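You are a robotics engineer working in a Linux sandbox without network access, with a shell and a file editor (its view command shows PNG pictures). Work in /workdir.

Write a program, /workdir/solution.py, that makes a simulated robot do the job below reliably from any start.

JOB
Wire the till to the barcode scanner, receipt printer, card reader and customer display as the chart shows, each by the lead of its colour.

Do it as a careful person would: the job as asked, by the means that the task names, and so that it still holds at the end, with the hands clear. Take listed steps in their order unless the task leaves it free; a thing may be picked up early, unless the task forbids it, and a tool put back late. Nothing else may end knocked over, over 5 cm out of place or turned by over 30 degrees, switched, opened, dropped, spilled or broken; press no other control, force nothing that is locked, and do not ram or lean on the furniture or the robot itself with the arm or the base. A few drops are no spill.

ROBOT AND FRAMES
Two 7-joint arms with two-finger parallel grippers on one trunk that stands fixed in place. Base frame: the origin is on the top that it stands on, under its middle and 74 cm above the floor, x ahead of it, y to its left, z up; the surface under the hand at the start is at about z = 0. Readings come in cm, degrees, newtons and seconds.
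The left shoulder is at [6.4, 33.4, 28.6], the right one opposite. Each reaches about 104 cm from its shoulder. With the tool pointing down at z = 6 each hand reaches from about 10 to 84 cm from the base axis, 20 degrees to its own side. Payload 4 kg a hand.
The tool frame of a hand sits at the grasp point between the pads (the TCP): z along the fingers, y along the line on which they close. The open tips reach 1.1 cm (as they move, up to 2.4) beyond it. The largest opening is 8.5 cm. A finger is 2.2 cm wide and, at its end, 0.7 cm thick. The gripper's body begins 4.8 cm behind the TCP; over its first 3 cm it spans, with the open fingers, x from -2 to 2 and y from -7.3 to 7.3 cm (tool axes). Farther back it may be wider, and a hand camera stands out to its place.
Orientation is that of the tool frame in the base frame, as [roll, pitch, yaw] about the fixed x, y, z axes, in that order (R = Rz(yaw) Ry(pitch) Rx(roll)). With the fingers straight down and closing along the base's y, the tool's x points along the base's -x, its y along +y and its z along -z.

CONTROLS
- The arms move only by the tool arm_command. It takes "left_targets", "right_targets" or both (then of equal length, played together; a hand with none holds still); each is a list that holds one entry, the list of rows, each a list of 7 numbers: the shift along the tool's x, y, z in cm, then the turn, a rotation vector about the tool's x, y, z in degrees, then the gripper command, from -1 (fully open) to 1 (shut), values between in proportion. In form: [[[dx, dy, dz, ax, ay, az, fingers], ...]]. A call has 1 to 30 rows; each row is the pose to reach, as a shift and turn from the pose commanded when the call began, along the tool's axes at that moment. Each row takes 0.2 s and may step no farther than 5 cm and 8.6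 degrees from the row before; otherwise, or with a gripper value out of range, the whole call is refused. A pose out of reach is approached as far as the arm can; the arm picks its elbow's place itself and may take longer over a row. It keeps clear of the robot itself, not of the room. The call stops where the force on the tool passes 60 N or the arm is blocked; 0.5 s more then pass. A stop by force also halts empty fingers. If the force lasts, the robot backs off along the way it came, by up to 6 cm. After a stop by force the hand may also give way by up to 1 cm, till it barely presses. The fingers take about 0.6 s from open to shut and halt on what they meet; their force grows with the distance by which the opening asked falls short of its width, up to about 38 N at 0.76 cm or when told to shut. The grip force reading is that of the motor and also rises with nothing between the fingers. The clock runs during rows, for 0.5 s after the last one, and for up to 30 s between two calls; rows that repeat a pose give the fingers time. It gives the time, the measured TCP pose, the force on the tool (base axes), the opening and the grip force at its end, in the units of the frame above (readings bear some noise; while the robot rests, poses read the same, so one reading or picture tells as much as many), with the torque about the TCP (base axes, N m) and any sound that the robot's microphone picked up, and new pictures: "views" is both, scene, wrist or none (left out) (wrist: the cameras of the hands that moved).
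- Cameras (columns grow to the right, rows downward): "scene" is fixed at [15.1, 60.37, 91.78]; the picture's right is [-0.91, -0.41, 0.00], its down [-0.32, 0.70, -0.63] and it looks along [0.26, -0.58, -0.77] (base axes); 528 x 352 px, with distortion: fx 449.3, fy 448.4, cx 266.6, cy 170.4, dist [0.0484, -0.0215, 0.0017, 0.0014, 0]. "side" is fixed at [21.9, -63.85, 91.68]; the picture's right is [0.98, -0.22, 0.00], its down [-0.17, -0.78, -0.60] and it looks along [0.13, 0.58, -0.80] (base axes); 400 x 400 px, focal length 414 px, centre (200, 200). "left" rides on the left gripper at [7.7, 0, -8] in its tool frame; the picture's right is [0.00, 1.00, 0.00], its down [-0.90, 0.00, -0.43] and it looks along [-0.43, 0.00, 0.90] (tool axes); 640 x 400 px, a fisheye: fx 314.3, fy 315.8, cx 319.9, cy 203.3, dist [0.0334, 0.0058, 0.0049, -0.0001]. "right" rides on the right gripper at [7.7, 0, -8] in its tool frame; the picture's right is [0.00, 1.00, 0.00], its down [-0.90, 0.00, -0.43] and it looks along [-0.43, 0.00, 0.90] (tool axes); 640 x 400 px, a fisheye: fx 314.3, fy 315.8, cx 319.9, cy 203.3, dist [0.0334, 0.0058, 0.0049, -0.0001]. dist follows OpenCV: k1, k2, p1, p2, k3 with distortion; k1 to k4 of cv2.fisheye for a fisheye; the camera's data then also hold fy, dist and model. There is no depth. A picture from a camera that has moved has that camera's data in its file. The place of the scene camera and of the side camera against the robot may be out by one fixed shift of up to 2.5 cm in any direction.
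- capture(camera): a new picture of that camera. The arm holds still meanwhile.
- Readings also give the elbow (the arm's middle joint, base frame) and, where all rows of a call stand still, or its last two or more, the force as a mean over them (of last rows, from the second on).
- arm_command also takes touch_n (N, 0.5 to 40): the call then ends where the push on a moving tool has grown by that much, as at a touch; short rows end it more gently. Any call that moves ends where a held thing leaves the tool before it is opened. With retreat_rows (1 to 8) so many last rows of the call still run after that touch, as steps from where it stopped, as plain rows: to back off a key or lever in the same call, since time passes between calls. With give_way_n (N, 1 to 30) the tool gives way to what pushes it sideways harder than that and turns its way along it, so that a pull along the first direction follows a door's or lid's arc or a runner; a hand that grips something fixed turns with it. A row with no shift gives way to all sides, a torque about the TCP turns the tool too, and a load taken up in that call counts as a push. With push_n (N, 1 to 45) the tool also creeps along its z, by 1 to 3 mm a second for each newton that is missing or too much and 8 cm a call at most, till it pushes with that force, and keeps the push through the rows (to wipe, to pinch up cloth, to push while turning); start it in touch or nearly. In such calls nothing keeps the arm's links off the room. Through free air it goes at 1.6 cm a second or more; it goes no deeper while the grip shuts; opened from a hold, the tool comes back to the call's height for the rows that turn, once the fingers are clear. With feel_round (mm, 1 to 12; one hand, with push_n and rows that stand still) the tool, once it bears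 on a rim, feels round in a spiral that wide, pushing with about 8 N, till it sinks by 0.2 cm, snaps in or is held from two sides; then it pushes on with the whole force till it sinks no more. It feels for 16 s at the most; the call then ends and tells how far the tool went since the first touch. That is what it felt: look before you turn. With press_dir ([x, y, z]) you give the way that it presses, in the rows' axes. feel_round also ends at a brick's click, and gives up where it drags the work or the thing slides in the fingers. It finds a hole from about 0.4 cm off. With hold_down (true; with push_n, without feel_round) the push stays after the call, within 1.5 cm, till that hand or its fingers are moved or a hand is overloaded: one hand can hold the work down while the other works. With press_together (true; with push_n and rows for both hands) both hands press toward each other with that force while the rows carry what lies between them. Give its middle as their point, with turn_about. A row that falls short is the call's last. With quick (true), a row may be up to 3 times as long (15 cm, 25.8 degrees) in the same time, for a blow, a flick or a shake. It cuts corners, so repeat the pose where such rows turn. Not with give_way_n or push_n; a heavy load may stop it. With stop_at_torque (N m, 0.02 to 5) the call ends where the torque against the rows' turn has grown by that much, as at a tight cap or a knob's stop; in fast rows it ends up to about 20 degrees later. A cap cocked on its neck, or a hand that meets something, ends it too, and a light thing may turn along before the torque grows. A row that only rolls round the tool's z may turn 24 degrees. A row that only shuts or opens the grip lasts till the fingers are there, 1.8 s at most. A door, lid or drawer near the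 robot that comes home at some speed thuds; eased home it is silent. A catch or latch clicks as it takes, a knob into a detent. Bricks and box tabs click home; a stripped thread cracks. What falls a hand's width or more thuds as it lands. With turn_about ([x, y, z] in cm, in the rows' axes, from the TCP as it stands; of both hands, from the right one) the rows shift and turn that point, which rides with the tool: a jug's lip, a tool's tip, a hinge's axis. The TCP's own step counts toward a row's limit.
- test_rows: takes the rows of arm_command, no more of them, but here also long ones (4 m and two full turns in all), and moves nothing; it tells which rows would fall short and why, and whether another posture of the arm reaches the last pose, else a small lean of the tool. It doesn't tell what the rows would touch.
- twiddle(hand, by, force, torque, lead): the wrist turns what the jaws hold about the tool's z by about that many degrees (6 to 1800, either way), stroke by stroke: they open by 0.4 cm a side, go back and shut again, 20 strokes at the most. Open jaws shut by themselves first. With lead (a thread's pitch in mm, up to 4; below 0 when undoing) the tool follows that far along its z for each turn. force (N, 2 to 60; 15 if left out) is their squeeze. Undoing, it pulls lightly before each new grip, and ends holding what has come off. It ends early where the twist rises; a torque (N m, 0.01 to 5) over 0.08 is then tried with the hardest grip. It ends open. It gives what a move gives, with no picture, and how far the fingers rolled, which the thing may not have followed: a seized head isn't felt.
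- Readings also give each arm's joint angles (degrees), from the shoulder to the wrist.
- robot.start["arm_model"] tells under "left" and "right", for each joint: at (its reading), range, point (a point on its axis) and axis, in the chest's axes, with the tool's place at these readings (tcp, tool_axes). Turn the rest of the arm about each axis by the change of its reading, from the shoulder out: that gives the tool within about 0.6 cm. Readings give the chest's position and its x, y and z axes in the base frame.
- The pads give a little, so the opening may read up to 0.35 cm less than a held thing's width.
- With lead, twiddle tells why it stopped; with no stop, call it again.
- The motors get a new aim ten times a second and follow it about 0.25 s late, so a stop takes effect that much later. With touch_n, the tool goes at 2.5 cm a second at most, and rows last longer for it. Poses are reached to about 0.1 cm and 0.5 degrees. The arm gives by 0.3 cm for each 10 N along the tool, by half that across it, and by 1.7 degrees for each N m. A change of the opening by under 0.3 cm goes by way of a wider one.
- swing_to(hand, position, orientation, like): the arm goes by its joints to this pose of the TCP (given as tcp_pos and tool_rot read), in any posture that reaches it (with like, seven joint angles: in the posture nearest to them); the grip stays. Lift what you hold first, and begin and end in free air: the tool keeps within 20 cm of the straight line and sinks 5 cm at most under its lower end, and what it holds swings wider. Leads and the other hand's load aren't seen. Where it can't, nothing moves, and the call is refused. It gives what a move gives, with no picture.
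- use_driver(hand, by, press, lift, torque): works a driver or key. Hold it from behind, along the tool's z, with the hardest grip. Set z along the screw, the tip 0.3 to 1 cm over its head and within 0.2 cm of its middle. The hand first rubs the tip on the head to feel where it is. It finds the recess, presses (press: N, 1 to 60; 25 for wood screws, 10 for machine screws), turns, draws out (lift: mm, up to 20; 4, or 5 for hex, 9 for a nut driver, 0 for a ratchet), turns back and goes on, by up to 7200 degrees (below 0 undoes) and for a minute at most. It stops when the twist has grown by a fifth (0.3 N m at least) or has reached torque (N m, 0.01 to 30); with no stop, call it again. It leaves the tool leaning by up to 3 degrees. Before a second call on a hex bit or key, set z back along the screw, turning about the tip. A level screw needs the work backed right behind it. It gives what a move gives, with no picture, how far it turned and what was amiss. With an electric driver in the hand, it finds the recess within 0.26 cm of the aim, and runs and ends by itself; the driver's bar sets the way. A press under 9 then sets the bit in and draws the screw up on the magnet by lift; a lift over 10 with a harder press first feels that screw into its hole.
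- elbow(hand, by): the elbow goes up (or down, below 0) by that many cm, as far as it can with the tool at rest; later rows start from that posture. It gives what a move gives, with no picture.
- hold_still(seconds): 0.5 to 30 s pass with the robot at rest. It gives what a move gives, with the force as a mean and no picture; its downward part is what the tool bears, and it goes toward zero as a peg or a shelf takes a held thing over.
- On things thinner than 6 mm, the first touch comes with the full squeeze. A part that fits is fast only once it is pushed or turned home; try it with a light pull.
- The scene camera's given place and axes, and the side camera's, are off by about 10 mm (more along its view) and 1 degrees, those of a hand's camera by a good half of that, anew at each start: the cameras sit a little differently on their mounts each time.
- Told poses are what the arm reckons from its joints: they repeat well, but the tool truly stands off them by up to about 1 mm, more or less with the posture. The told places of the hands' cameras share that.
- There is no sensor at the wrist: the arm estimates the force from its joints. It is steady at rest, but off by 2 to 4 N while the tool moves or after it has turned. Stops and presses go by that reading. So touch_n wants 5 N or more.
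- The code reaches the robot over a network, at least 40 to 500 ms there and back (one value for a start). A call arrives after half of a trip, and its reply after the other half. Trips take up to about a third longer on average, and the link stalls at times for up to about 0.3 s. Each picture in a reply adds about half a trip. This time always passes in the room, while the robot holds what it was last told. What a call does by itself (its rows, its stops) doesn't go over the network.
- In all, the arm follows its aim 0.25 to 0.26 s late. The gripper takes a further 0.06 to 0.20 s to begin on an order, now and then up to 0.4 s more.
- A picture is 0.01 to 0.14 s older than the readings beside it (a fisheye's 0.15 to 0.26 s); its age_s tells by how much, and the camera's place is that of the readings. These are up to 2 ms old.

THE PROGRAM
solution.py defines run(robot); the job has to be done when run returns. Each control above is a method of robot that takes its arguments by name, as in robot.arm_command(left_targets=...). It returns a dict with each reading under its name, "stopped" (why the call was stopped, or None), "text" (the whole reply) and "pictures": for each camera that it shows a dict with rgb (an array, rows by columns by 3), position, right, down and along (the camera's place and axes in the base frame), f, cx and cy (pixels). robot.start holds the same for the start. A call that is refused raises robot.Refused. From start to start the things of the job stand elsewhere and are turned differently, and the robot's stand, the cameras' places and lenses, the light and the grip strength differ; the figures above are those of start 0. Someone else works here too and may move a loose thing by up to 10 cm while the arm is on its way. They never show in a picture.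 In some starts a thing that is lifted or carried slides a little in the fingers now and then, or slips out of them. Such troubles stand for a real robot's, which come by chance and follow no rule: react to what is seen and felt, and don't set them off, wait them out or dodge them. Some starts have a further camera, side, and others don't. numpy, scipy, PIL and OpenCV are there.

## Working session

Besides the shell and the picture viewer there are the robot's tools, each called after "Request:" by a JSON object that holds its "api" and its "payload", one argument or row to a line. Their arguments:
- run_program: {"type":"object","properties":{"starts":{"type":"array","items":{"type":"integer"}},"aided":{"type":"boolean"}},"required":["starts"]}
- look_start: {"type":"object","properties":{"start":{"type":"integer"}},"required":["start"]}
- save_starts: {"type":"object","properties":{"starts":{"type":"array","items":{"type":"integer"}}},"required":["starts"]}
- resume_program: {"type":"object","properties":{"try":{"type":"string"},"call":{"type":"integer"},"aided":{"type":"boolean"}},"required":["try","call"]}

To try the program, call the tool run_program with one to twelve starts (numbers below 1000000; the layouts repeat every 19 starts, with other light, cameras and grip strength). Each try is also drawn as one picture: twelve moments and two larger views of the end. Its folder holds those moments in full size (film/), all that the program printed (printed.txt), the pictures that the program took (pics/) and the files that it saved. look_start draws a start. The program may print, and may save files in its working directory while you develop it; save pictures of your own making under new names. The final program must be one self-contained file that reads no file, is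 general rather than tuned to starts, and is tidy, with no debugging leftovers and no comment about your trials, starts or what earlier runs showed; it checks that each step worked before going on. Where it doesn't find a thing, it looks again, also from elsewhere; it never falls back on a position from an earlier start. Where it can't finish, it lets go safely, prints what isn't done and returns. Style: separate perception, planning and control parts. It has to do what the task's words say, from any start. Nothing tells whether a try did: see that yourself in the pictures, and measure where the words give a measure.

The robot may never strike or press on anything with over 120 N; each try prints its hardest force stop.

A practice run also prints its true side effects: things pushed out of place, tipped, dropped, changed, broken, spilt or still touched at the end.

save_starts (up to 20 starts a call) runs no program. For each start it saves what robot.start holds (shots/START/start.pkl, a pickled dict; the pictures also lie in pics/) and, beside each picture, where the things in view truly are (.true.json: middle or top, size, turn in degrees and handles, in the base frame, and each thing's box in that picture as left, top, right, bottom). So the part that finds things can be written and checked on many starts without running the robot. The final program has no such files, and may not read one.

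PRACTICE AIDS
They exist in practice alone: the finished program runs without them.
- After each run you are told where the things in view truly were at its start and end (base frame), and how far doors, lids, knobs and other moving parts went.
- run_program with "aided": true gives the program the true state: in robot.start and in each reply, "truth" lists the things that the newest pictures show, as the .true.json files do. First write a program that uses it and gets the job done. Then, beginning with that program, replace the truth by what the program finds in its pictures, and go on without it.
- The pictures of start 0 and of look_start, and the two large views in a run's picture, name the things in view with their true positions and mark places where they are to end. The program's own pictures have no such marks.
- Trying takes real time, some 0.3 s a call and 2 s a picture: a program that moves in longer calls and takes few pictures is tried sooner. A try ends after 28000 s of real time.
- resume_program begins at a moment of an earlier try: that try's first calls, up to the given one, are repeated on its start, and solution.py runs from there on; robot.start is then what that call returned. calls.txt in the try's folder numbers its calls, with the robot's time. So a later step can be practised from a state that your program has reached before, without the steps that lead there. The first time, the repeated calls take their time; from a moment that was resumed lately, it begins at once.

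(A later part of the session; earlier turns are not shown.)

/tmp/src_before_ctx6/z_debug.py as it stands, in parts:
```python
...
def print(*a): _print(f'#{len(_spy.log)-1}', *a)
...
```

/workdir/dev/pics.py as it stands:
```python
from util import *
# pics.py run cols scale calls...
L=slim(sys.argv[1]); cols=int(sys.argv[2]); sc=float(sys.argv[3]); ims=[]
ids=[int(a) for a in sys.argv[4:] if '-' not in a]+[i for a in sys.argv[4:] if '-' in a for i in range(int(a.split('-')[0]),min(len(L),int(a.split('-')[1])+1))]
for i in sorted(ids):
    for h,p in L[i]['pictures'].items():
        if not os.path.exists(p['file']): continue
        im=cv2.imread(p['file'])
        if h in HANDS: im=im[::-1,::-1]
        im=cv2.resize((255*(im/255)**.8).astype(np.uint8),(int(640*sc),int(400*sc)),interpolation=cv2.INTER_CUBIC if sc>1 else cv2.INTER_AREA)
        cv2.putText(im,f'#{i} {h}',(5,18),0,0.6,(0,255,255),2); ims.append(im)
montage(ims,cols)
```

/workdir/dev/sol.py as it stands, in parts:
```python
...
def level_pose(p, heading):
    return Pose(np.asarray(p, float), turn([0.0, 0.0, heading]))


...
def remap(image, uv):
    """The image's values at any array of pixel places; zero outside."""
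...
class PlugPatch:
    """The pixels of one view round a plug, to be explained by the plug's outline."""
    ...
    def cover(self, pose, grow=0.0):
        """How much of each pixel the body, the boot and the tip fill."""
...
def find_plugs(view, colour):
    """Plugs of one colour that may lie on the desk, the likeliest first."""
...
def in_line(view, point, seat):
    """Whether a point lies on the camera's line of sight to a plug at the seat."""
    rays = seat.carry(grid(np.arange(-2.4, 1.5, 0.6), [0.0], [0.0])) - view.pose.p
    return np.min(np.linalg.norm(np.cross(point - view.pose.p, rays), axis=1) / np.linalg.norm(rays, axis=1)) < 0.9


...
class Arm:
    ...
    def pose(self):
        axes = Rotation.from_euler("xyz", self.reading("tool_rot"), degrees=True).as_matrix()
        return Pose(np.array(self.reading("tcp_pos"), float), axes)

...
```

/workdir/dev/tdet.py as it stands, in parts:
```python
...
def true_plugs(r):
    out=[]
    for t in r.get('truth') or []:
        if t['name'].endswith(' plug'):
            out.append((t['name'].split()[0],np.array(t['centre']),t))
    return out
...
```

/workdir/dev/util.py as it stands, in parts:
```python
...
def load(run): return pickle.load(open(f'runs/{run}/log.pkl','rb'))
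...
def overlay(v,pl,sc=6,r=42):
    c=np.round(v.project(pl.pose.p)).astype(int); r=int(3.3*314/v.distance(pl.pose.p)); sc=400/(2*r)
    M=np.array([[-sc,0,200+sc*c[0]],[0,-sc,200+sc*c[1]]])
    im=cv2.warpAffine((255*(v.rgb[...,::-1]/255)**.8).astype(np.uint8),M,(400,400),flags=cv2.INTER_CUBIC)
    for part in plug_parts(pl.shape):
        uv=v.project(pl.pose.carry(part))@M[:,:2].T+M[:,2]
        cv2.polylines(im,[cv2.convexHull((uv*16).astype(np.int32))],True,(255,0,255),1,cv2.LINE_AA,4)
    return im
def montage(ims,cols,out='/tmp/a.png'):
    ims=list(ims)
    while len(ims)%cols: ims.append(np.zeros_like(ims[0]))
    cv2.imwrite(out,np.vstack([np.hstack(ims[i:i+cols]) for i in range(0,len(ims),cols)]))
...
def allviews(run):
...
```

```bash
cd /workdir; grep -v "check\|sight True\|line up" runs/012_start32/printed.txt | cut -c1-170 | head -150
```

```text
#9 survey view [37.  7. 12.] 8 True
#17 survey view [37. 19. 12.] 8 True
#21 survey view [37. 32. 12.] 8 True
#30 survey view [34. 47. 12.] 8 True
#30 wiring [3.64, 2.2]
#30 ('red', 'till') [42.89  7.08  2.81] 0.0 0.05
#30 ('red', 'device') [39.8  46.61  2.79] 0.9 0.06
#30 ('yellow', 'till') [42.91 18.66  2.79] 0.0 0.05
#30 ('yellow', 'device') [42.94 32.49  2.8 ] 0.2 0.08
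#30 ('blue', 'till') [42.92 12.88  2.78] 0.0 0.05
#30 ('blue', 'device') [ 42.98 -11.1    2.75] 0.0 0.07
#30 ('green', 'till') [42.92  1.23  2.79] 0.0 0.07
#30 ('green', 'device') [ 39.58 -24.52   2.79] 6.3 0.09
#30 ('yellow', 'device') [33.7  2.7  0.6] 122 0.91 ('left', 8.3)
#40   grip [-0.4  0.  -0. ] 3.3 0.0 width 1.68
#48   slip [ 0.01 -1.39] 1.72
      #51 arm_command snap None
#51   push {'push_n': 20.0} [-0.08  0.01  0.   -0.2   1.4  -0.29] [-19.2, 1.4, 7.0] snap
#55 ('yellow', 'till') [41.  10.6  0.6] 39 0.93 ('left', 3.2)
#58   shift 0.09 [38.2  8.5  2.4] [32.6 10.5  2.4] left 0.94
#62   grip [-3.4 -0.   0. ] 1.6 0.0 width 0.27
#68 ('yellow', 'till') [36.  10.8  0.6] 5 0.72 ('left', 2.3)
#76   grip [-0.4 -0.   0. ] 3.3 0.0 width 1.11
#76   roll -88.42759153660623
#78   put away [31.4  9.6  0.6]
#83   SETBACK the fingers don't hold the yellow plug by its sides
#84 ('yellow', 'till') [31.4  9.6  0.6] 12 0.72 ('right', 3.0)
#93   stale [(array([36.8, 10.2,  0.6]), 15, 0.82)]
#93 ('yellow', 'till') [36.8 10.2  0.6] 15 0.82 ('right', 1.1)
#100   grip [-0.4  0.   0. ] 3.3 0.0 width 1.11
#100   roll 87.3163777641966
#102   put away [32.9 11.2  0.6]
#107   SETBACK the fingers don't hold the yellow plug by its sides
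#108 ('yellow', 'till') [32.9 11.2  0.6] 16 0.72 ('left', 3.3)
#120   grip [-0.4 -0.  -0. ] 3.3 0.0 width 1.11
#120   roll -89.50440754886677
#122   put away [29.5 13.9  0.6]
#127   SETBACK the fingers don't hold the yellow plug by its sides
#128 ('green', 'till') [33.1 20.1  0.6] -118 0.95 ('right', 7.0)
#141   grip [-0.3  0.  -0. ] 2.8 0.0 width 1.2
#148   slip [0.12 1.13] 1.2
      #151 arm_command snap None
#151   push {'push_n': 20.0} [-0.03  0.   -0.02 -0.41  1.2   0.5 ] [-21.5, -2.5, 5.6] snap
#155 ('green', 'device') [37.5 16.9  0.6] -146 0.94 ('right', 6.8)
#162   grip [-0.3 -0.  -0. ] 2.8 0.0 width 1.15
#170   slip [0.11 1.49] 1.2
#173   push {'push_n': 20.0} [ 2.36  0.08 -0.03  0.2   0.3   0.07] [-7.4, 0.8, -1.0] 
      #174 arm_command snap None
#174   push {'push_n': 20.0} [ 2.88  0.08 -0.03  0.1   1.3   0.07] [-18.5, -1.7, 4.3] snap
#178 ('yellow', 'till') [33.2 16.9  0.6] 51 0.77 ('left', 3.8)
#186   grip [-0.4  0.  -0. ] 3.3 0.0 width 1.11
#186   roll -87.32039076583929
#189   put away [32.1 19.8  0.6]
#194   SETBACK the fingers don't hold the yellow plug by its sides
#195 ('red', 'till') [19.3  3.7  0.6] 108 0.92 ('left', 5.6)
#203   grip [-0.3  0.   0. ] 3.3 0.0 width 1.68
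#210   slip [-0.17  1.47] 1.72
      #213 arm_command snap None
#213   push {'push_n': 20.0} [-0.14  0.01  0.02  0.2   1.1  -0.31] [-19.9, -0.1, 7.5] snap
#217 ('red', 'device') [26.2  9.5  0.6] 131 0.94 ('left', 10.0)
#224   grip [-0.1  0.  -0. ] 2.8 0.07 width 1.72
#234   slip [-0.16 -0.05] 1.72
      #237 arm_command snap None
#237   push {'push_n': 20.0} [ 1.04 -0.07  0.06  0.4   0.8   0.1 ] [-4.9, -0.3, 2.9] snap
#241 ('blue', 'till') [25.6 19.4  0.7] -94 0.74 ('right', 4.3)
#248   shift 0.1 [25.4 18.2  2.5] [24.9 12.2  2.5] right 0.9
#252   grip [1.2 0.  0. ] 3.2 0.0 width 1.6
#258 ('blue', 'till') [25.  13.4  0.7] -95 0.72 ('right', 2.0)
#266   grip [-0.3  0.  -0. ] 3.2 0.0 width 1.6
#273   slip [0.04 1.42] 1.6
      #276 arm_command snap None
#276   push {'push_n': 20.0} [-0.08  0.01  0.02 -0.61  1.    0.6 ] [-19.5, -5.2, 5.3] snap
#280 ('blue', 'device') [20.3 19.9  0.7] -82 0.88 ('right', 4.6)
#287   grip [-1.3 -0.  -0. ] 2.35 0.82 width 1.6
#294   slip [-0.15 -1.02] 1.6
      #297 arm_command snap None
#297   push {'push_n': 20.0} [-0.36 -0.01 -0.08 -0.2   1.4   0.27] [-20.5, 0.5, 4.0] snap
#301 ('yellow', 'till') [38.5 15.8  0.6] -150 0.72 ('right', 4.8)
#303   stale [(array([38.9, 15.2,  0.6]), 17, 0.64)]
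#303 ('yellow', 'till') [38.9 15.2  0.6] 17 0.64 ('right', 2.7)
#305   rake 0.47 [37.3 14.3  2.6] [32.8 14.3  2.6] right 0.8
      #308 arm_command None stopped in row 5 (right hand): the force on the tool changed by as much as was asked; the commanded pose now lies on the row's line, as far al
#311 ('yellow', 'till') [36.3 15.3  0.6] 16 0.8 ('right', 1.8)
#319   grip [-0.3 -0.   0. ] 3.3 0.0 width 1.07
#319   roll -77.40308585019403
#321   put away [34.1 19.7  0.6]
#326   SETBACK the fingers don't hold the yellow plug by its sides
#327 ('yellow', 'till') [34.1 19.7  0.6] -8 0.72 ('right', 3.1)
#331   stale [(array([33.3, 21.6,  0.6]), 29, 0.7)]
#331 ('yellow', 'till') [33.3 21.6  0.6] 29 0.7 ('right', 1.3)
#338   grip [-0.3 -0.  -0. ] 3.3 0.0 width 1.11
#338   roll -85.29974145222901
#340   put away [33.5 25.5  0.6]
#345   SETBACK the fingers don't hold the yellow plug by its sides
#346 ('yellow', 'till') [33.5 25.5  0.6] -3 0.72 ('right', 3.2)
#350   stale [(array([32. , 28.3,  0.6]), 42, 0.7)]
#350 ('yellow', 'till') [32.  28.3  0.6] 42 0.7 ('right', 3.1)
#357   grip [-0.4 -0.  -0. ] 3.3 0.0 width 1.15
#357   roll -2.7538207694020547
#357   SETBACK the fingers don't hold the yellow plug by its sides
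#359 ('yellow', 'till') [32.2 28.3  0.6] 43 0.69 ('right', 3.1)
#361   shift 0.02 [31.4 27.5  2.5] [35.2 26.3  2.5] right 0.61
#365   grip [-1.  0. -0.] 3.3 0.0 width 0.32
#371 ('yellow', 'till') [35.9 27.   0.6] 43 0.72 ('left', 3.7)
#388   grip [-0.4  0.   0. ] 3.3 0.0 width 1.07
#388   roll -86.27336497278505
#390   put away [34.8 25.3  0.6]
#395   SETBACK the fingers don't hold the yellow plug by its sides
#396 ('yellow', 'till') [34.8 25.3  0.6] -1 0.72 ('right', 3.4)
#405   stale [(array([33.6, 27.2,  0.6]), 49, 0.64)]
#405 ('yellow', 'till') [33.6 27.2  0.6] 49 0.64 ('left', 3.4)
#417   grip [-0.3  0.   0. ] 3.3 0.0 width 1.07
#417   roll 36.52842923748042
#419   put away [32.6 30.9  0.6]
#424   SETBACK the fingers don't hold the yellow plug by its sides
#425 ('yellow', 'till') [32.6 30.9  0.6] 14 0.72 ('left', 6.2)
#428   stale [(array([42.3, 31.8,  0.6]), 2, 0.86)]
#428 ('yellow', 'till') [42.3 31.8  0.6] 2 0.86 ('left', 2.4)
#430   stale [(array([33.6, 31.6,  0.6]), -173, 0.82)]
#430 ('yellow', 'till') [33.6 31.6  0.6] -173 0.82 ('right', 7.0)
#439   stale [(array([34.1, 31.6,  0.6]), 43, 0.63)]
#439 ('yellow', 'till') [34.1 31.6  0.6] 43 0.63 ('left', 4.1)
#448   stale [(array([42. , 31.9,  0.6]), 2, 0.88)]
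#448 ('yellow', 'till') [42.  31.9  0.6] 2 0.88 ('left', 2.9)
#450   shift 0.16 [36.9 31.7  2.4] [33.  41.9  2.4] left 0.91
#457   grip [ -4.4   0.3 -12. ] 2.4 0.12 width 0.27
      #458 arm_command pop, thud stopped in row 3 (left hand): the force on the tool passed its limit at 75 N (the readings are from after the stop); the commanded pose i
#461   SETBACK the yellow lead is caught
#464 search {'yellow'} [33. 10. 24.]
#464 ('yellow', 'till') [39.3 14.   0.5] -22 0.9 ('left', 3.3)
#466   stale []
#466   shift 0.0 [35.1 17.8  2.4] [26.1  7.1  2.4] left 0.9
#470   grip [-5.4  2.  12. ] 2.4 0.0 width 0.27
      #477 swing_to thud None
#478 ('yellow', 'till') [31.   7.3  0.6] -96 0.94 ('left', 4.0)
#485   grip [-0.3 -0.  -0. ] 3.3 0.0 width 1.72
#492   slip [0.09 1.18] 1.72
      #495 arm_command snap None
#495   push {'push_n': 20.0} [ 0.12 -0.01 -0.03  0.1   1.2  -0.4 ] [-19.9, 1.3, 5.1] snap
#517 search {'yellow'} [33. 10. 24.]
#517 ('yellow', 'device') [36.4 29.3  0.5] 28 0.85 ('left', 5.2)
#524   grip [-0.3  0.  -0. ] 3.3 0.0 width 1.07
#524   roll -87.6178634526847
#526   put away [34.6 32.9  0.6]
#531   SETBACK the fingers don't hold the yellow plug by its sides
#532 ('yellow', 'device') [34.6 32.9  0.6] 25 0.72 ('left', 6.3)
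#540   grip [-0.3  0.   0. ] 3.3 0.0 width 1.11
#540   roll -88.19973672933514
#542   put away [33.8 35.8  0.6]
#547   SETBACK the fingers don't hold the yellow plug by its sides
```

```bash
cd /workdir; python dev/pics.py 12s32 4 0.75 31-128; echo; grep -v "check\|sight True\|line up" runs/012_start37/printed.txt | cut -c1-170 | head -40
```

```text
#13 survey view [37.  7. 12.] 8 True
#23 survey view [37. 19. 12.] 8 True
#27 survey view [37. 32. 12.] 8 True
#37 survey view [37. 46. 12.] 8 True
#37 wiring [3.42, 2.01]
#37 ('red', 'till') [42.78  7.11  2.77] 0.2 0.05
#37 ('red', 'device') [42.87 45.95  2.82] 0.3 0.05
#37 ('yellow', 'till') [42.8  18.7   2.81] 0.2 0.05
#37 ('yellow', 'device') [42.84 32.48  2.81] 0.0 0.05
#37 ('blue', 'till') [42.75 12.91  2.79] 0.2 0.05
#37 ('blue', 'device') [ 39.18 -11.62   2.81] 6.0 0.1
#37 ('green', 'till') [42.87  1.25  2.76] 0.2 0.05
#37 ('green', 'device') [ 40.58 -25.47   2.8 ] 1.3 0.09
#37 ('yellow', 'device') [32.5  5.4  0.6] 103 0.93 ('left', 8.5)
#48   grip [-0.3  0.   0. ] 3.3 0.0 width 1.68
#56   slip [ 0.04 -3.48] 1.73
      #59 arm_command snap None
#59   push {'push_n': 20.0} [-0.02  0.   -0.01 -0.4   1.3  -0.31] [-19.2, -1.2, 5.0] snap
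#63 ('yellow', 'till') [41.5 10.9  0.6] 55 0.92 ('left', 3.5)
#66   rake 0.34 [41.2  8.8  2.6] [34.6  8.7  2.6] left 0.93
      #69 arm_command None stopped in row 7 (left hand): the force on the tool changed by as much as was asked; the commanded pose now lies on the row's line, as far alon
#72 ('yellow', 'till') [36.7 10.8  0.6] 56 0.93 ('left', 2.9)
#75   stale [(array([41.4, 11.1,  0.6]), 57, 0.93)]
#75 ('yellow', 'till') [41.4 11.1  0.6] 57 0.93 ('left', 1.8)
#77   rake 0.46 [40.2  7.3  2.6] [33.6  7.3  2.6] left 0.92
#83 ('yellow', 'till') [36.7 11.   0.6] 57 0.92 ('left', 2.9)
#86   stale [(array([41.8, 14.8,  0.6]), 49, 0.81)]
#86 ('yellow', 'till') [41.8 14.8  0.6] 49 0.81 ('left', 1.7)
#88   rake 0.34 [41.2 12.8  2.6] [34.3 12.8  2.6] left 0.84
      #91 arm_command None stopped in row 6 (left hand): the force on the tool changed by as much as was asked; the commanded pose now lies on the row's line, as far alon
#94 ('yellow', 'till') [36.8 14.7  0.6] 49 0.84 ('left', 2.7)
#97   stale [(array([41.6, 15.2,  0.6]), 47, 0.81)]
#97 ('yellow', 'till') [41.6 15.2  0.6] 47 0.81 ('left', 1.6)
#99   shift 0.21 [37.6 10.1  2.4] [32.2  7.5  2.4] left 0.87
#103   grip [-6.3 -0.5 18. ] 1.6 0.0 width 0.28
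#108 ('yellow', 'till') [38.4  8.9  0.6] 8 0.72 ('left', 2.3)
#111   stale [(array([41.2, 10.5,  0.6]), 32, 0.84)]
#111 ('yellow', 'till') [41.2 10.5  0.6] 32 0.84 ('left', 1.4)
#113   shift 0.09 [38.3  8.4  2.4] [32.7 10.7  2.4] left 0.84
#117   grip [-3.4 -0.1  3. ] 1.6 0.0 width 0.25
```

View /tmp/a.png

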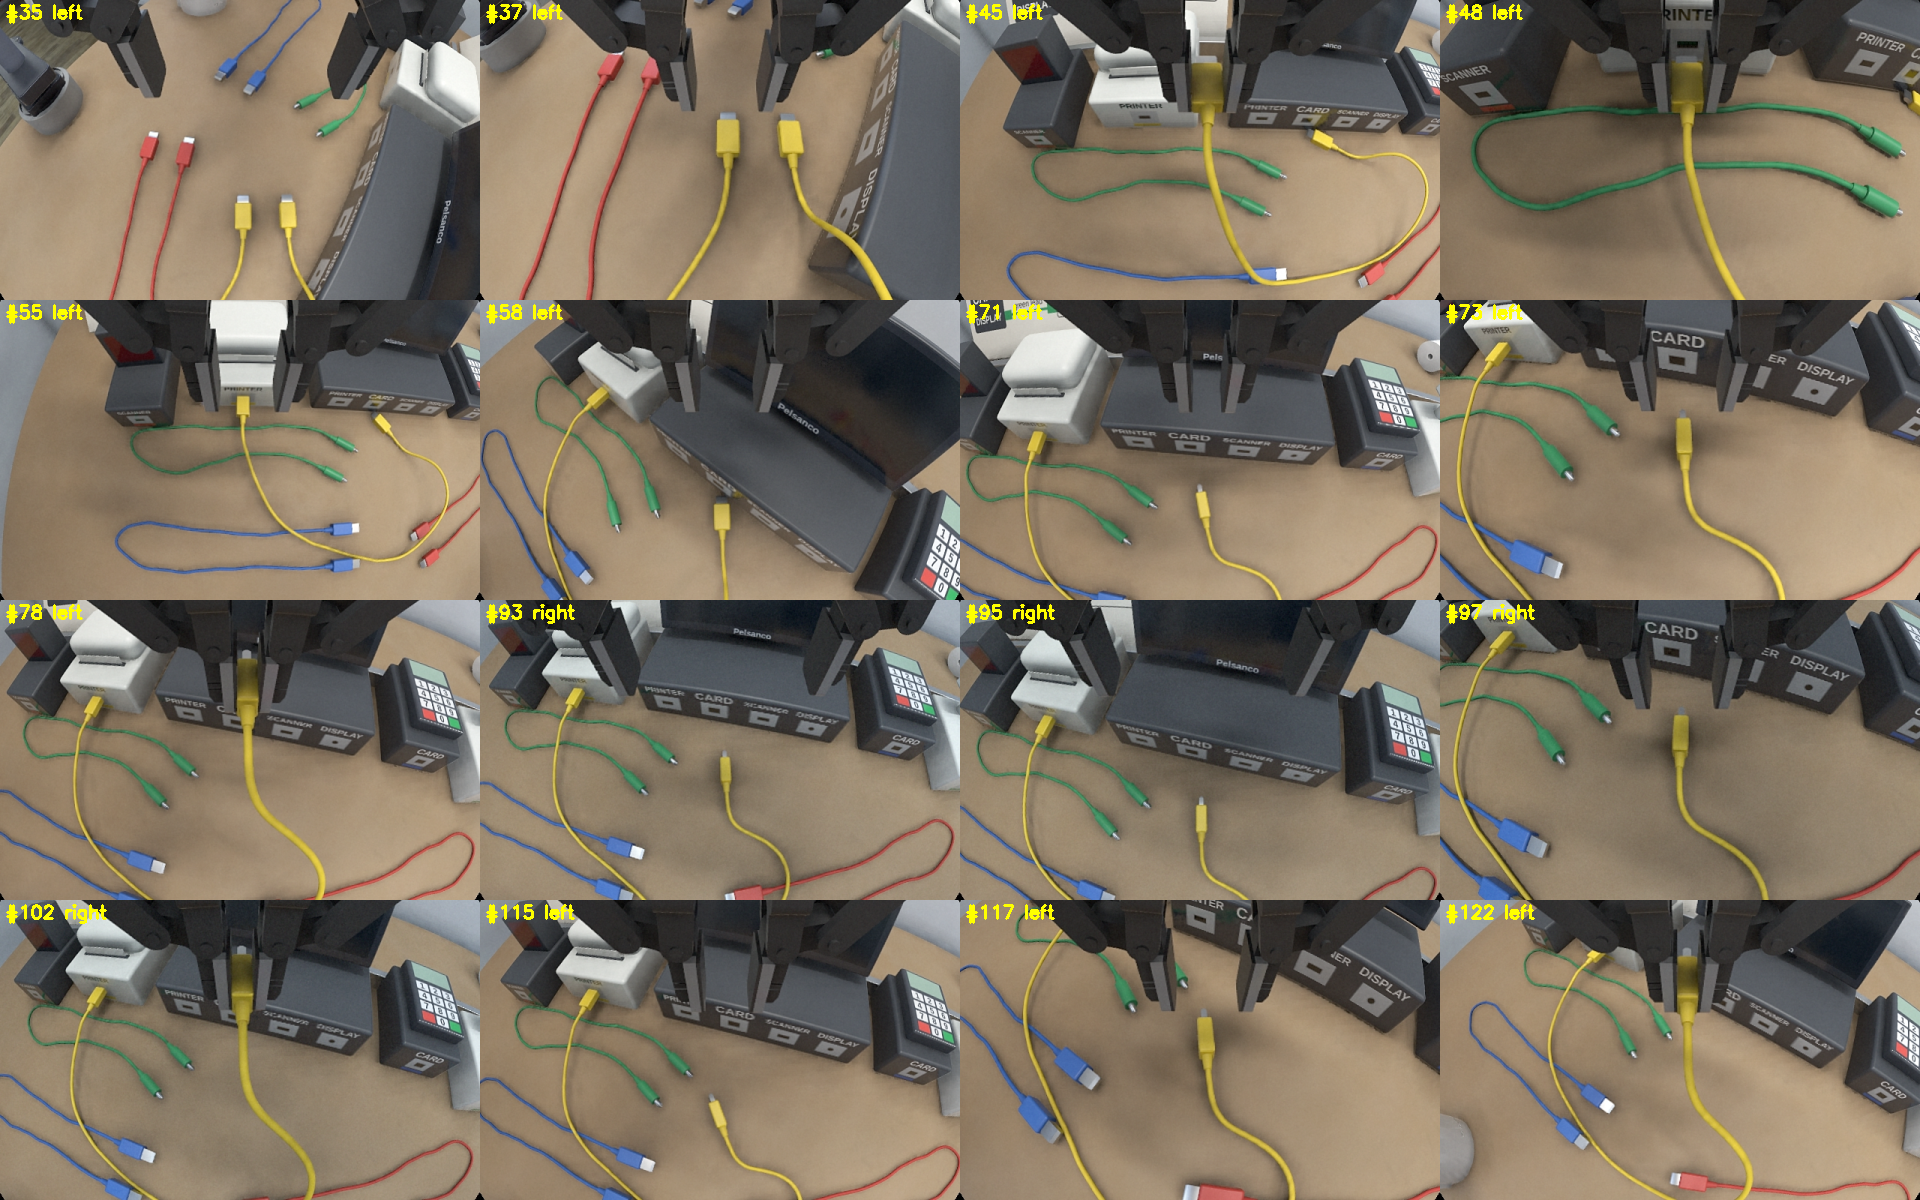

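```bash
cd /workdir; ls shots | tr '\n' ' '; cat > dev/q4.py <<'E'
import json,glob
for s in range(19):
    seen={}
    for f in glob.glob(f'shots/{s}/pics/*.true.json'):
        d=json.load(open(f)); d=d if isinstance(d,list) else d.get('things',d)
        for t in d:
            if 'lead' in t['name']: seen[t['name']]=t.get('middle')
    print(s,{k:v[2] for k,v in seen.items() if v and v[2]>0.55})
E
python dev/q4.py; python dev/pics.py 12s38 3 1.0 260-292; cp /tmp/a.png /tmp/b.png; python dev/pics.py 12s32 3 1.0 425-470
```

```text
0 1 10 11 12 13 14 15 16 17 18 2 3 4 5 6 7 8 9 0 {}
1 {}
2 {}
3 {}
4 {}
5 {}
6 {}
7 {}
8 {}
9 {}
10 {}
11 {}
12 {}
13 {}
14 {}
15 {}
16 {}
17 {}
18 {}
```

View /tmp/a.png

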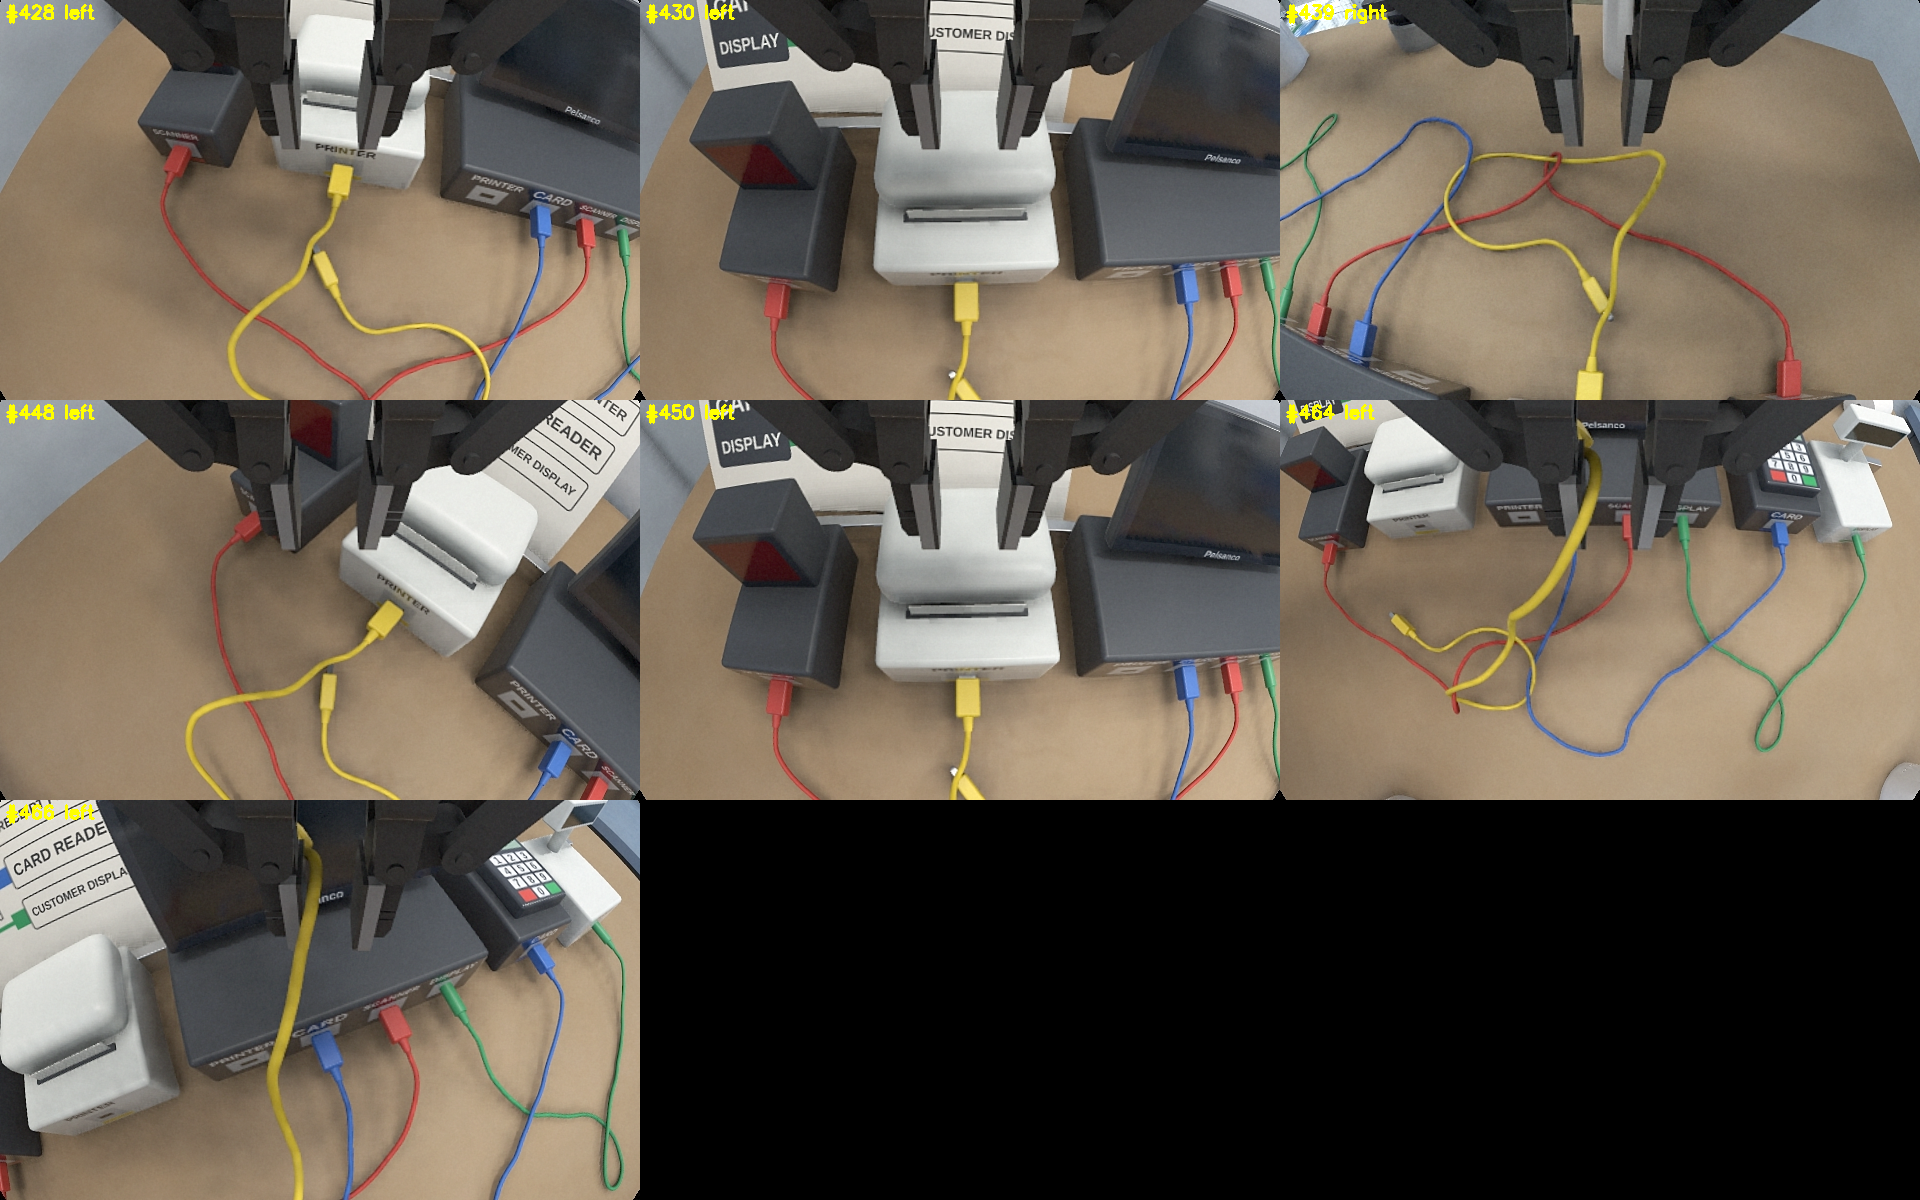

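View /tmp/b.png

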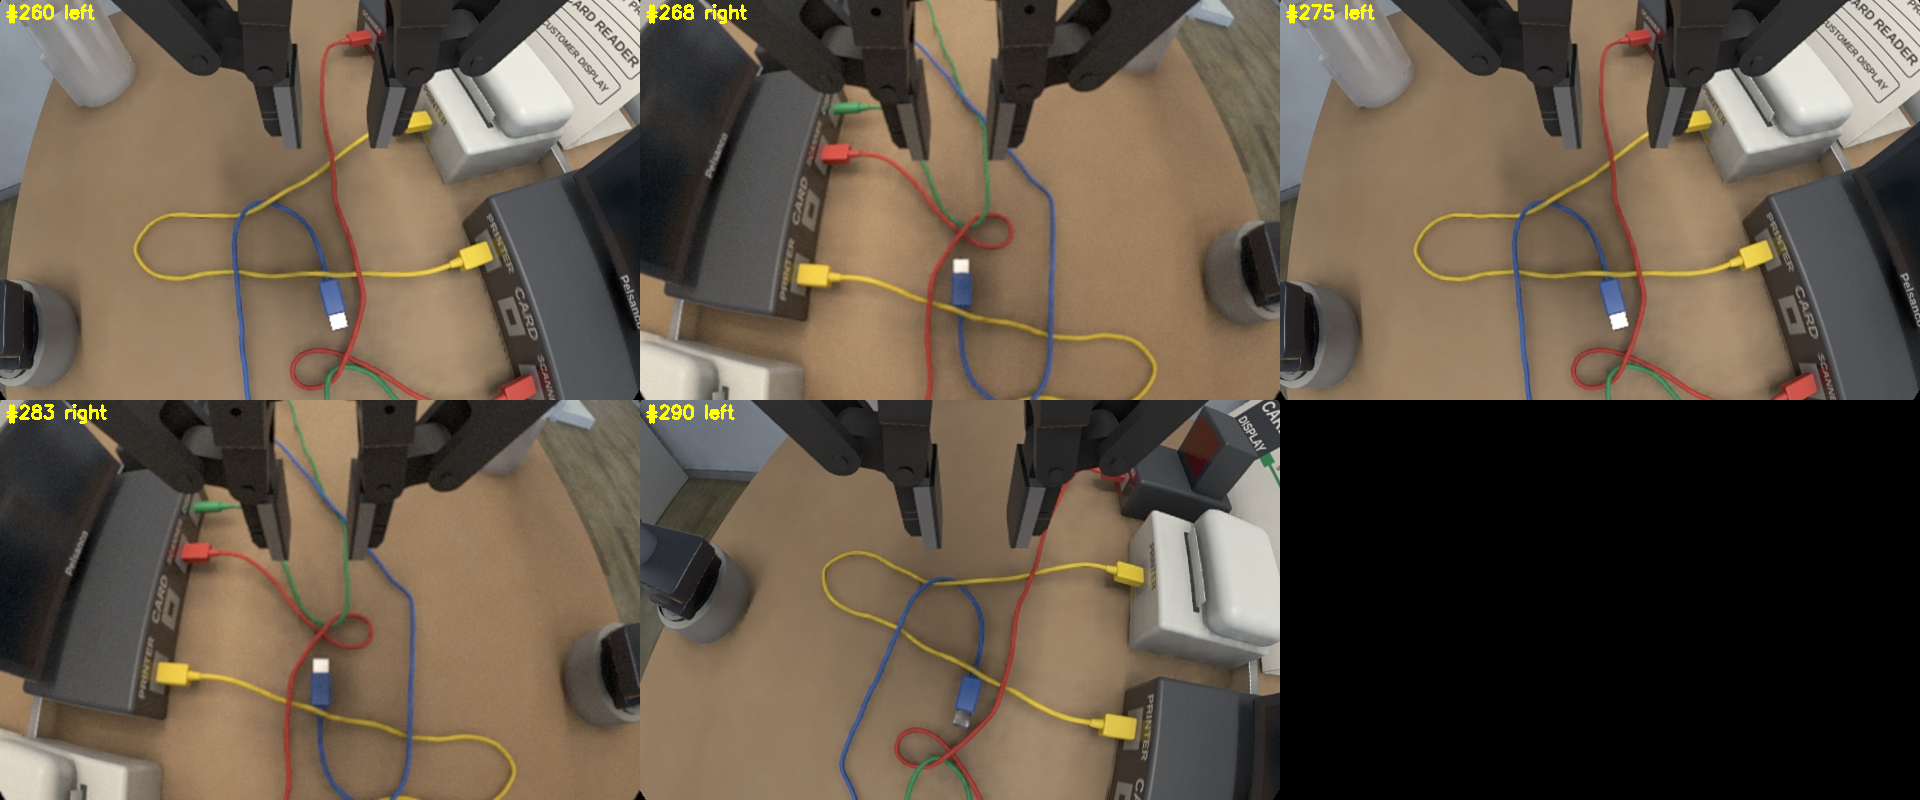

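```bash
cd /workdir; cat > dev/q5.py <<'E'
from util import *
from tdet import true_plugs
np.set_printoptions(suppress=True,precision=2)
def parts(p,pose,grow=0):
    body, boot, tip = p.cover(pose, grow)
    rest, filled = np.clip(1.0 - body - boot, 0.0, 1.0), np.minimum(p.seen / 0.6, 1.0)
    grey = np.linalg.norm(remap(p.view.chroma, p.pixels), axis=1) > 0.12
    mean=lambda values, weights:(np.sum(values * weights ** 3) + 1.5) / (np.sum(weights ** 3) + 2.0)
    counts = 1.0 - 0.4 * p.cable
    return np.array([mean(filled, body), 0.15 + mean(filled, boot), mean(1.0 - filled, rest * counts),0.4 + mean(grey * (1.0 - filled), tip * counts)])
ims=[]
for run,col,ids in (('12s38','blue',(260,268,275,290)),('12s32','yellow',(428,448))):
    L,V=allviews(run)
    for i in ids:
        v=V[i]; print(i,[(p,t['tilt']) for c,p,t in true_plugs(L[i]) if c==col],v.pose.p)
        for pl in find_plugs(v,col)[:4]:
            print('   ',pl.pose.p,round(pl.pose.heading),round(pl.score,2),parts(PlugPatch(v,pl),pl.pose),pl.twin is not None, in_line(v,pl.pose.p,level_pose((41.64,32.49,2.8),0)))
            ims.append(cv2.resize(overlay(v,pl),(240,240)))
montage(ims,8)
E
python dev/q5.py; python - <<'E'
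import json,glob
f=glob.glob('/workdir/shots/13/pics/*.true.json')[0]; print(open(f).read()[:500])
E
```

```text
260 [(array([29.6, -1.1,  0.7]), 90), (array([ 41.7, -31.5,   2.8]), 90)] [28.05 -3.85 26.27]
    [29.63 -0.95  0.7 ] -90 0.74 [0.98 0.69 0.98 1.37] False False
    [29.63 -0.95  0.7 ] -90 0.74 [0.98 0.68 0.98 1.37] False False
    [29.66 -0.68  0.7 ] 101 0.36 [0.93 0.33 0.91 0.87] False False
268 [(array([29.6, -1.1,  0.7]), 90), (array([ 41.7, -31.5,   2.8]), 90)] [29.42  3.06 26.74]
    [29.69 -0.08  0.7 ] 76 0.68 [0.88 0.76 0.83 0.69] False False
    [29.61 -0.71  0.7 ] -90 0.56 [0.97 0.51 0.99 1.38] False False
    [29.61 -0.72  0.7 ] -90 0.53 [0.97 0.51 0.99 1.38] False False
    [29.62 -0.58  0.7 ] 93 0.26 [0.97 0.22 0.95 1.03] False False
275 [(array([29.6, -1.1,  0.7]), 90), (array([ 41.7, -31.5,   2.8]), 90)] [28.01 -3.81 26.31]
    [29.62 -0.93  0.7 ] -90 0.72 [0.98 0.67 0.98 1.37] False False
    [29.62 -0.93  0.7 ] -89 0.72 [0.98 0.67 0.98 1.37] False False
    [29.57 -0.64  0.7 ] 76 0.47 [0.91 0.37 0.86 0.76] False False
290 [(array([29.6, -1.1,  0.7]), 90), (array([ 41.7, -31.5,   2.8]), 90)] [30.02 -4.4  26.21]
    [29.61 -0.96  0.7 ] -90 0.76 [0.98 0.72 0.97 1.33] False False
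    [29.61 -0.97  0.7 ] -90 0.75 [0.98 0.73 0.97 1.34] False False
    [29.59 -0.71  0.7 ] 83 0.32 [0.96 0.29 0.93 0.91] False False
428 [(array([34. , 31.2,  0.9]), 90), (array([41. , 31.6,  2.9]), 88)] [28.7  30.27 25.8 ]
    [42.26 31.75  0.55] 2 0.86 [1.   1.14 0.64 0.94] False False
    [34.2  31.29  0.55] 35 0.61 [0.88 1.14 0.62 0.76] False False
    [34.62 31.87  0.55] 44 0.5 [0.8  1.14 0.63 0.5 ] False False
    [41.51 31.77  0.55] 167 0.49 [0.99 1.04 0.52 0.48] False False
448 [(array([34. , 31.2,  0.9]), 90), (array([41. , 31.6,  2.9]), 88)] [31.07 29.17 25.86]
    [41.96 31.85  0.55] 2 0.88 [1.   1.14 0.63 0.94] False False
    [34.15 31.39  0.55] 41 0.71 [0.87 1.14 0.76 0.77] False False
    [34.03 31.15  0.55] 37 0.66 [0.86 1.14 0.79 0.7 ] False False
    [41.24 31.87  0.55] 167 0.47 [0.99 1.04 0.5  0.46] False False
{"time_s": 0.0, "things": [{"name": "red lead", "centre": [28.2, -11.0, 0.3], "corners": [[32.0, -23.4, 0.2], [34.5, -22.2, 0.2], [24.9, 3.3, 0.5], [20.5, 1.5, 0.5]], "top_z": 0.6, "box": [109, 224, 158, 314]}, {"name": "red plug", "centre": [24.1, 5.3, 0.6], "size": [1.7, 1.1, 4.7], "yaw": 22.0, "tilt": 90, "foot_top_z": [0.0, 1.1], "box": [156, 215, 164, 228]}, {"name": "red plug", "centre": [19.7, 3.5, 0.6], "size": [1.7, 1.1, 4.7], "yaw": 22.0, "tilt": 90, "foot_top_z": [0.0, 1.1], "box": [1
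```

View /tmp/a.png

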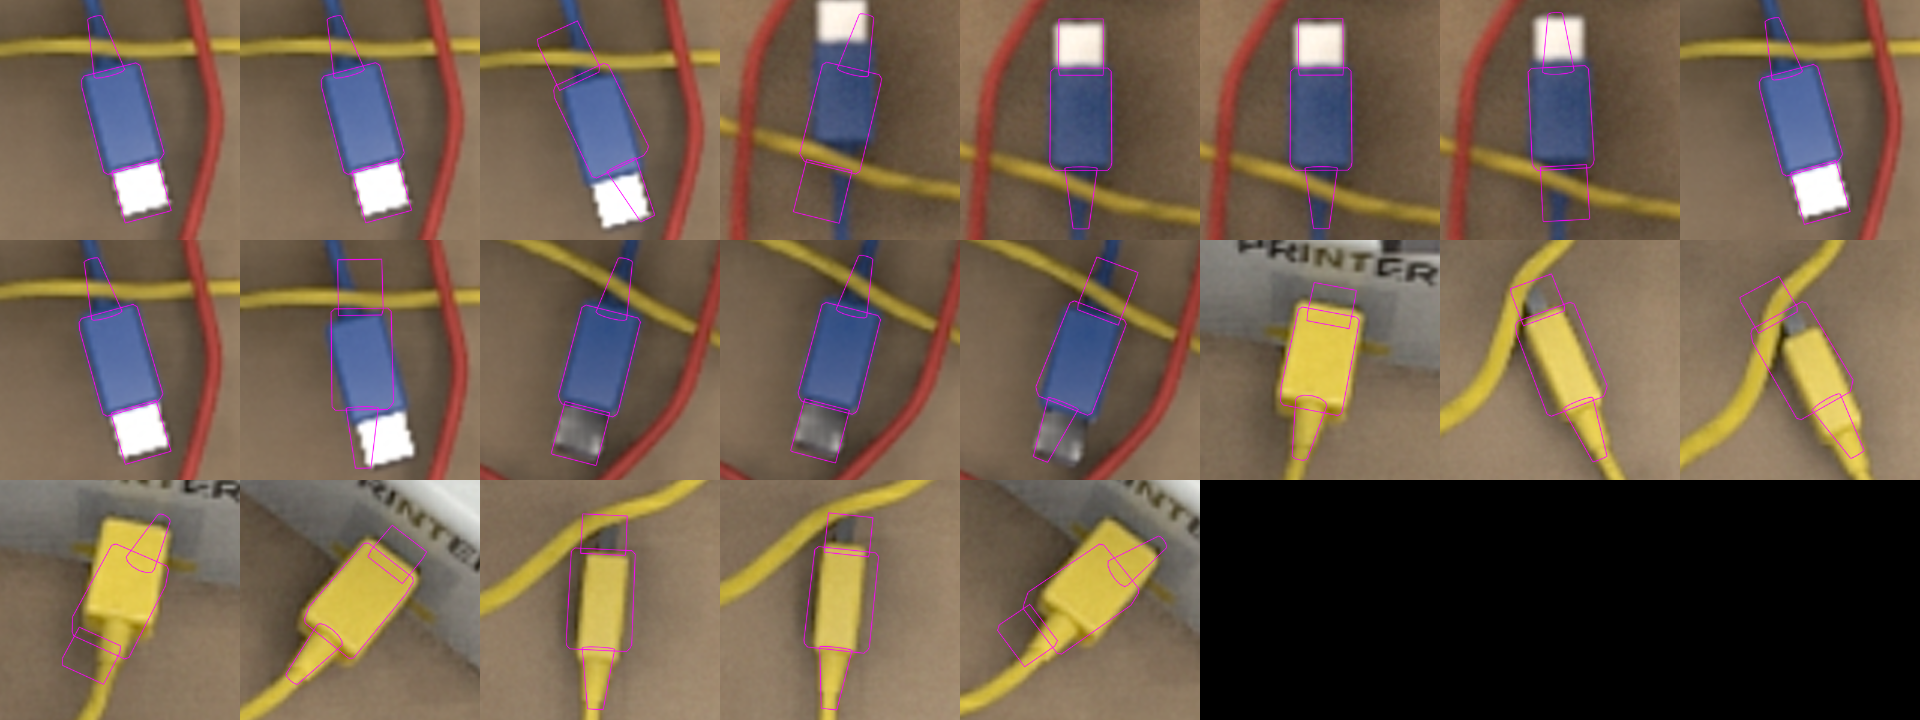

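```bash
cd /workdir; cat dev/tdet.py; sed -i "s/if 'lead' in t\['name'\]: seen\[t\['name'\]\]=t.get('middle')/if 'lead' in t['name']: seen[t['name']]=[0,0,t['top_z']]/; s/v\[2\]>0.55/v[2]>1.6/" dev/q4.py; python dev/q4.py | grep lead
```

```text
from util import *
# detection statistics against truth: tdet.py run...
def true_plugs(r):
    out=[]
    for t in r.get('truth') or []:
        if t['name'].endswith(' plug'):
            out.append((t['name'].split()[0],np.array(t['centre']),t))
    return out
if __name__=='__main__':
  ims=[]
  for run in sys.argv[1:]:
    L,V=allviews(run)
    for i,v in V.items():
        if i==0: continue
        T=true_plugs(v.reply)
        for c in COLOURS:
            fits=[fit_plug([v],g,ON_DESK) for g in plug_guesses(v,c)]
            used=set()
            for cc,p,t in T:
                if cc!=c or p[2]>1.5: continue
                h=t['yaw']+90
                near=[f for f in fits if np.linalg.norm(f.pose.p[:2]-p[:2])<1.2]
                used|=set(map(id,near))
                pl=Plug(c,level_pose(p,h))
                if not shows(v,pl): continue
                good=[f for f in near if abs(wrap(f.pose.heading-h))<25]; bad=[f for f in near if f not in good]
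                g=max(good,key=lambda f:f.score,default=None); b=max([f.score for f in bad],default=0)
                flag=g is None or g.score<0.75 or b>g.score-0.15
                if flag: ims.append(overlay(v,g or pl)); cv2.putText(ims[-1],f'{run}#{i} {g and round(g.score,2)} {b:.2f}',(5,20),0,.7,(0,255,255),2)
                if flag or '-v' in os.environ.get('O',''): print(run,i,c,g and (round(g.score,2),pl.pose.step_to(g.pose).round(2)[[0,1,5]]),round(b,2),t['tilt'],p[2],round(v.distance(p)))
            for f in fits:
                if id(f) not in used and f.score>0.55 and not any(cc==c and in_line(v,f.pose.p,p) for cc,p,t in T):
                    print('  false',run,i,c,f.pose.p.round(1),round(f.score,2)); ims.append(overlay(v,f)); cv2.putText(ims[-1],f'F {run}#{i} {f.score:.2f}',(5,20),0,.7,(0,0,255),2)
  if ims: montage([cv2.resize(i,(270,270)) for i in ims[:36]],6)
3 {'green lead': 7.6}
13 {'yellow lead': 9.3}
18 {'yellow lead': 8.8}
```

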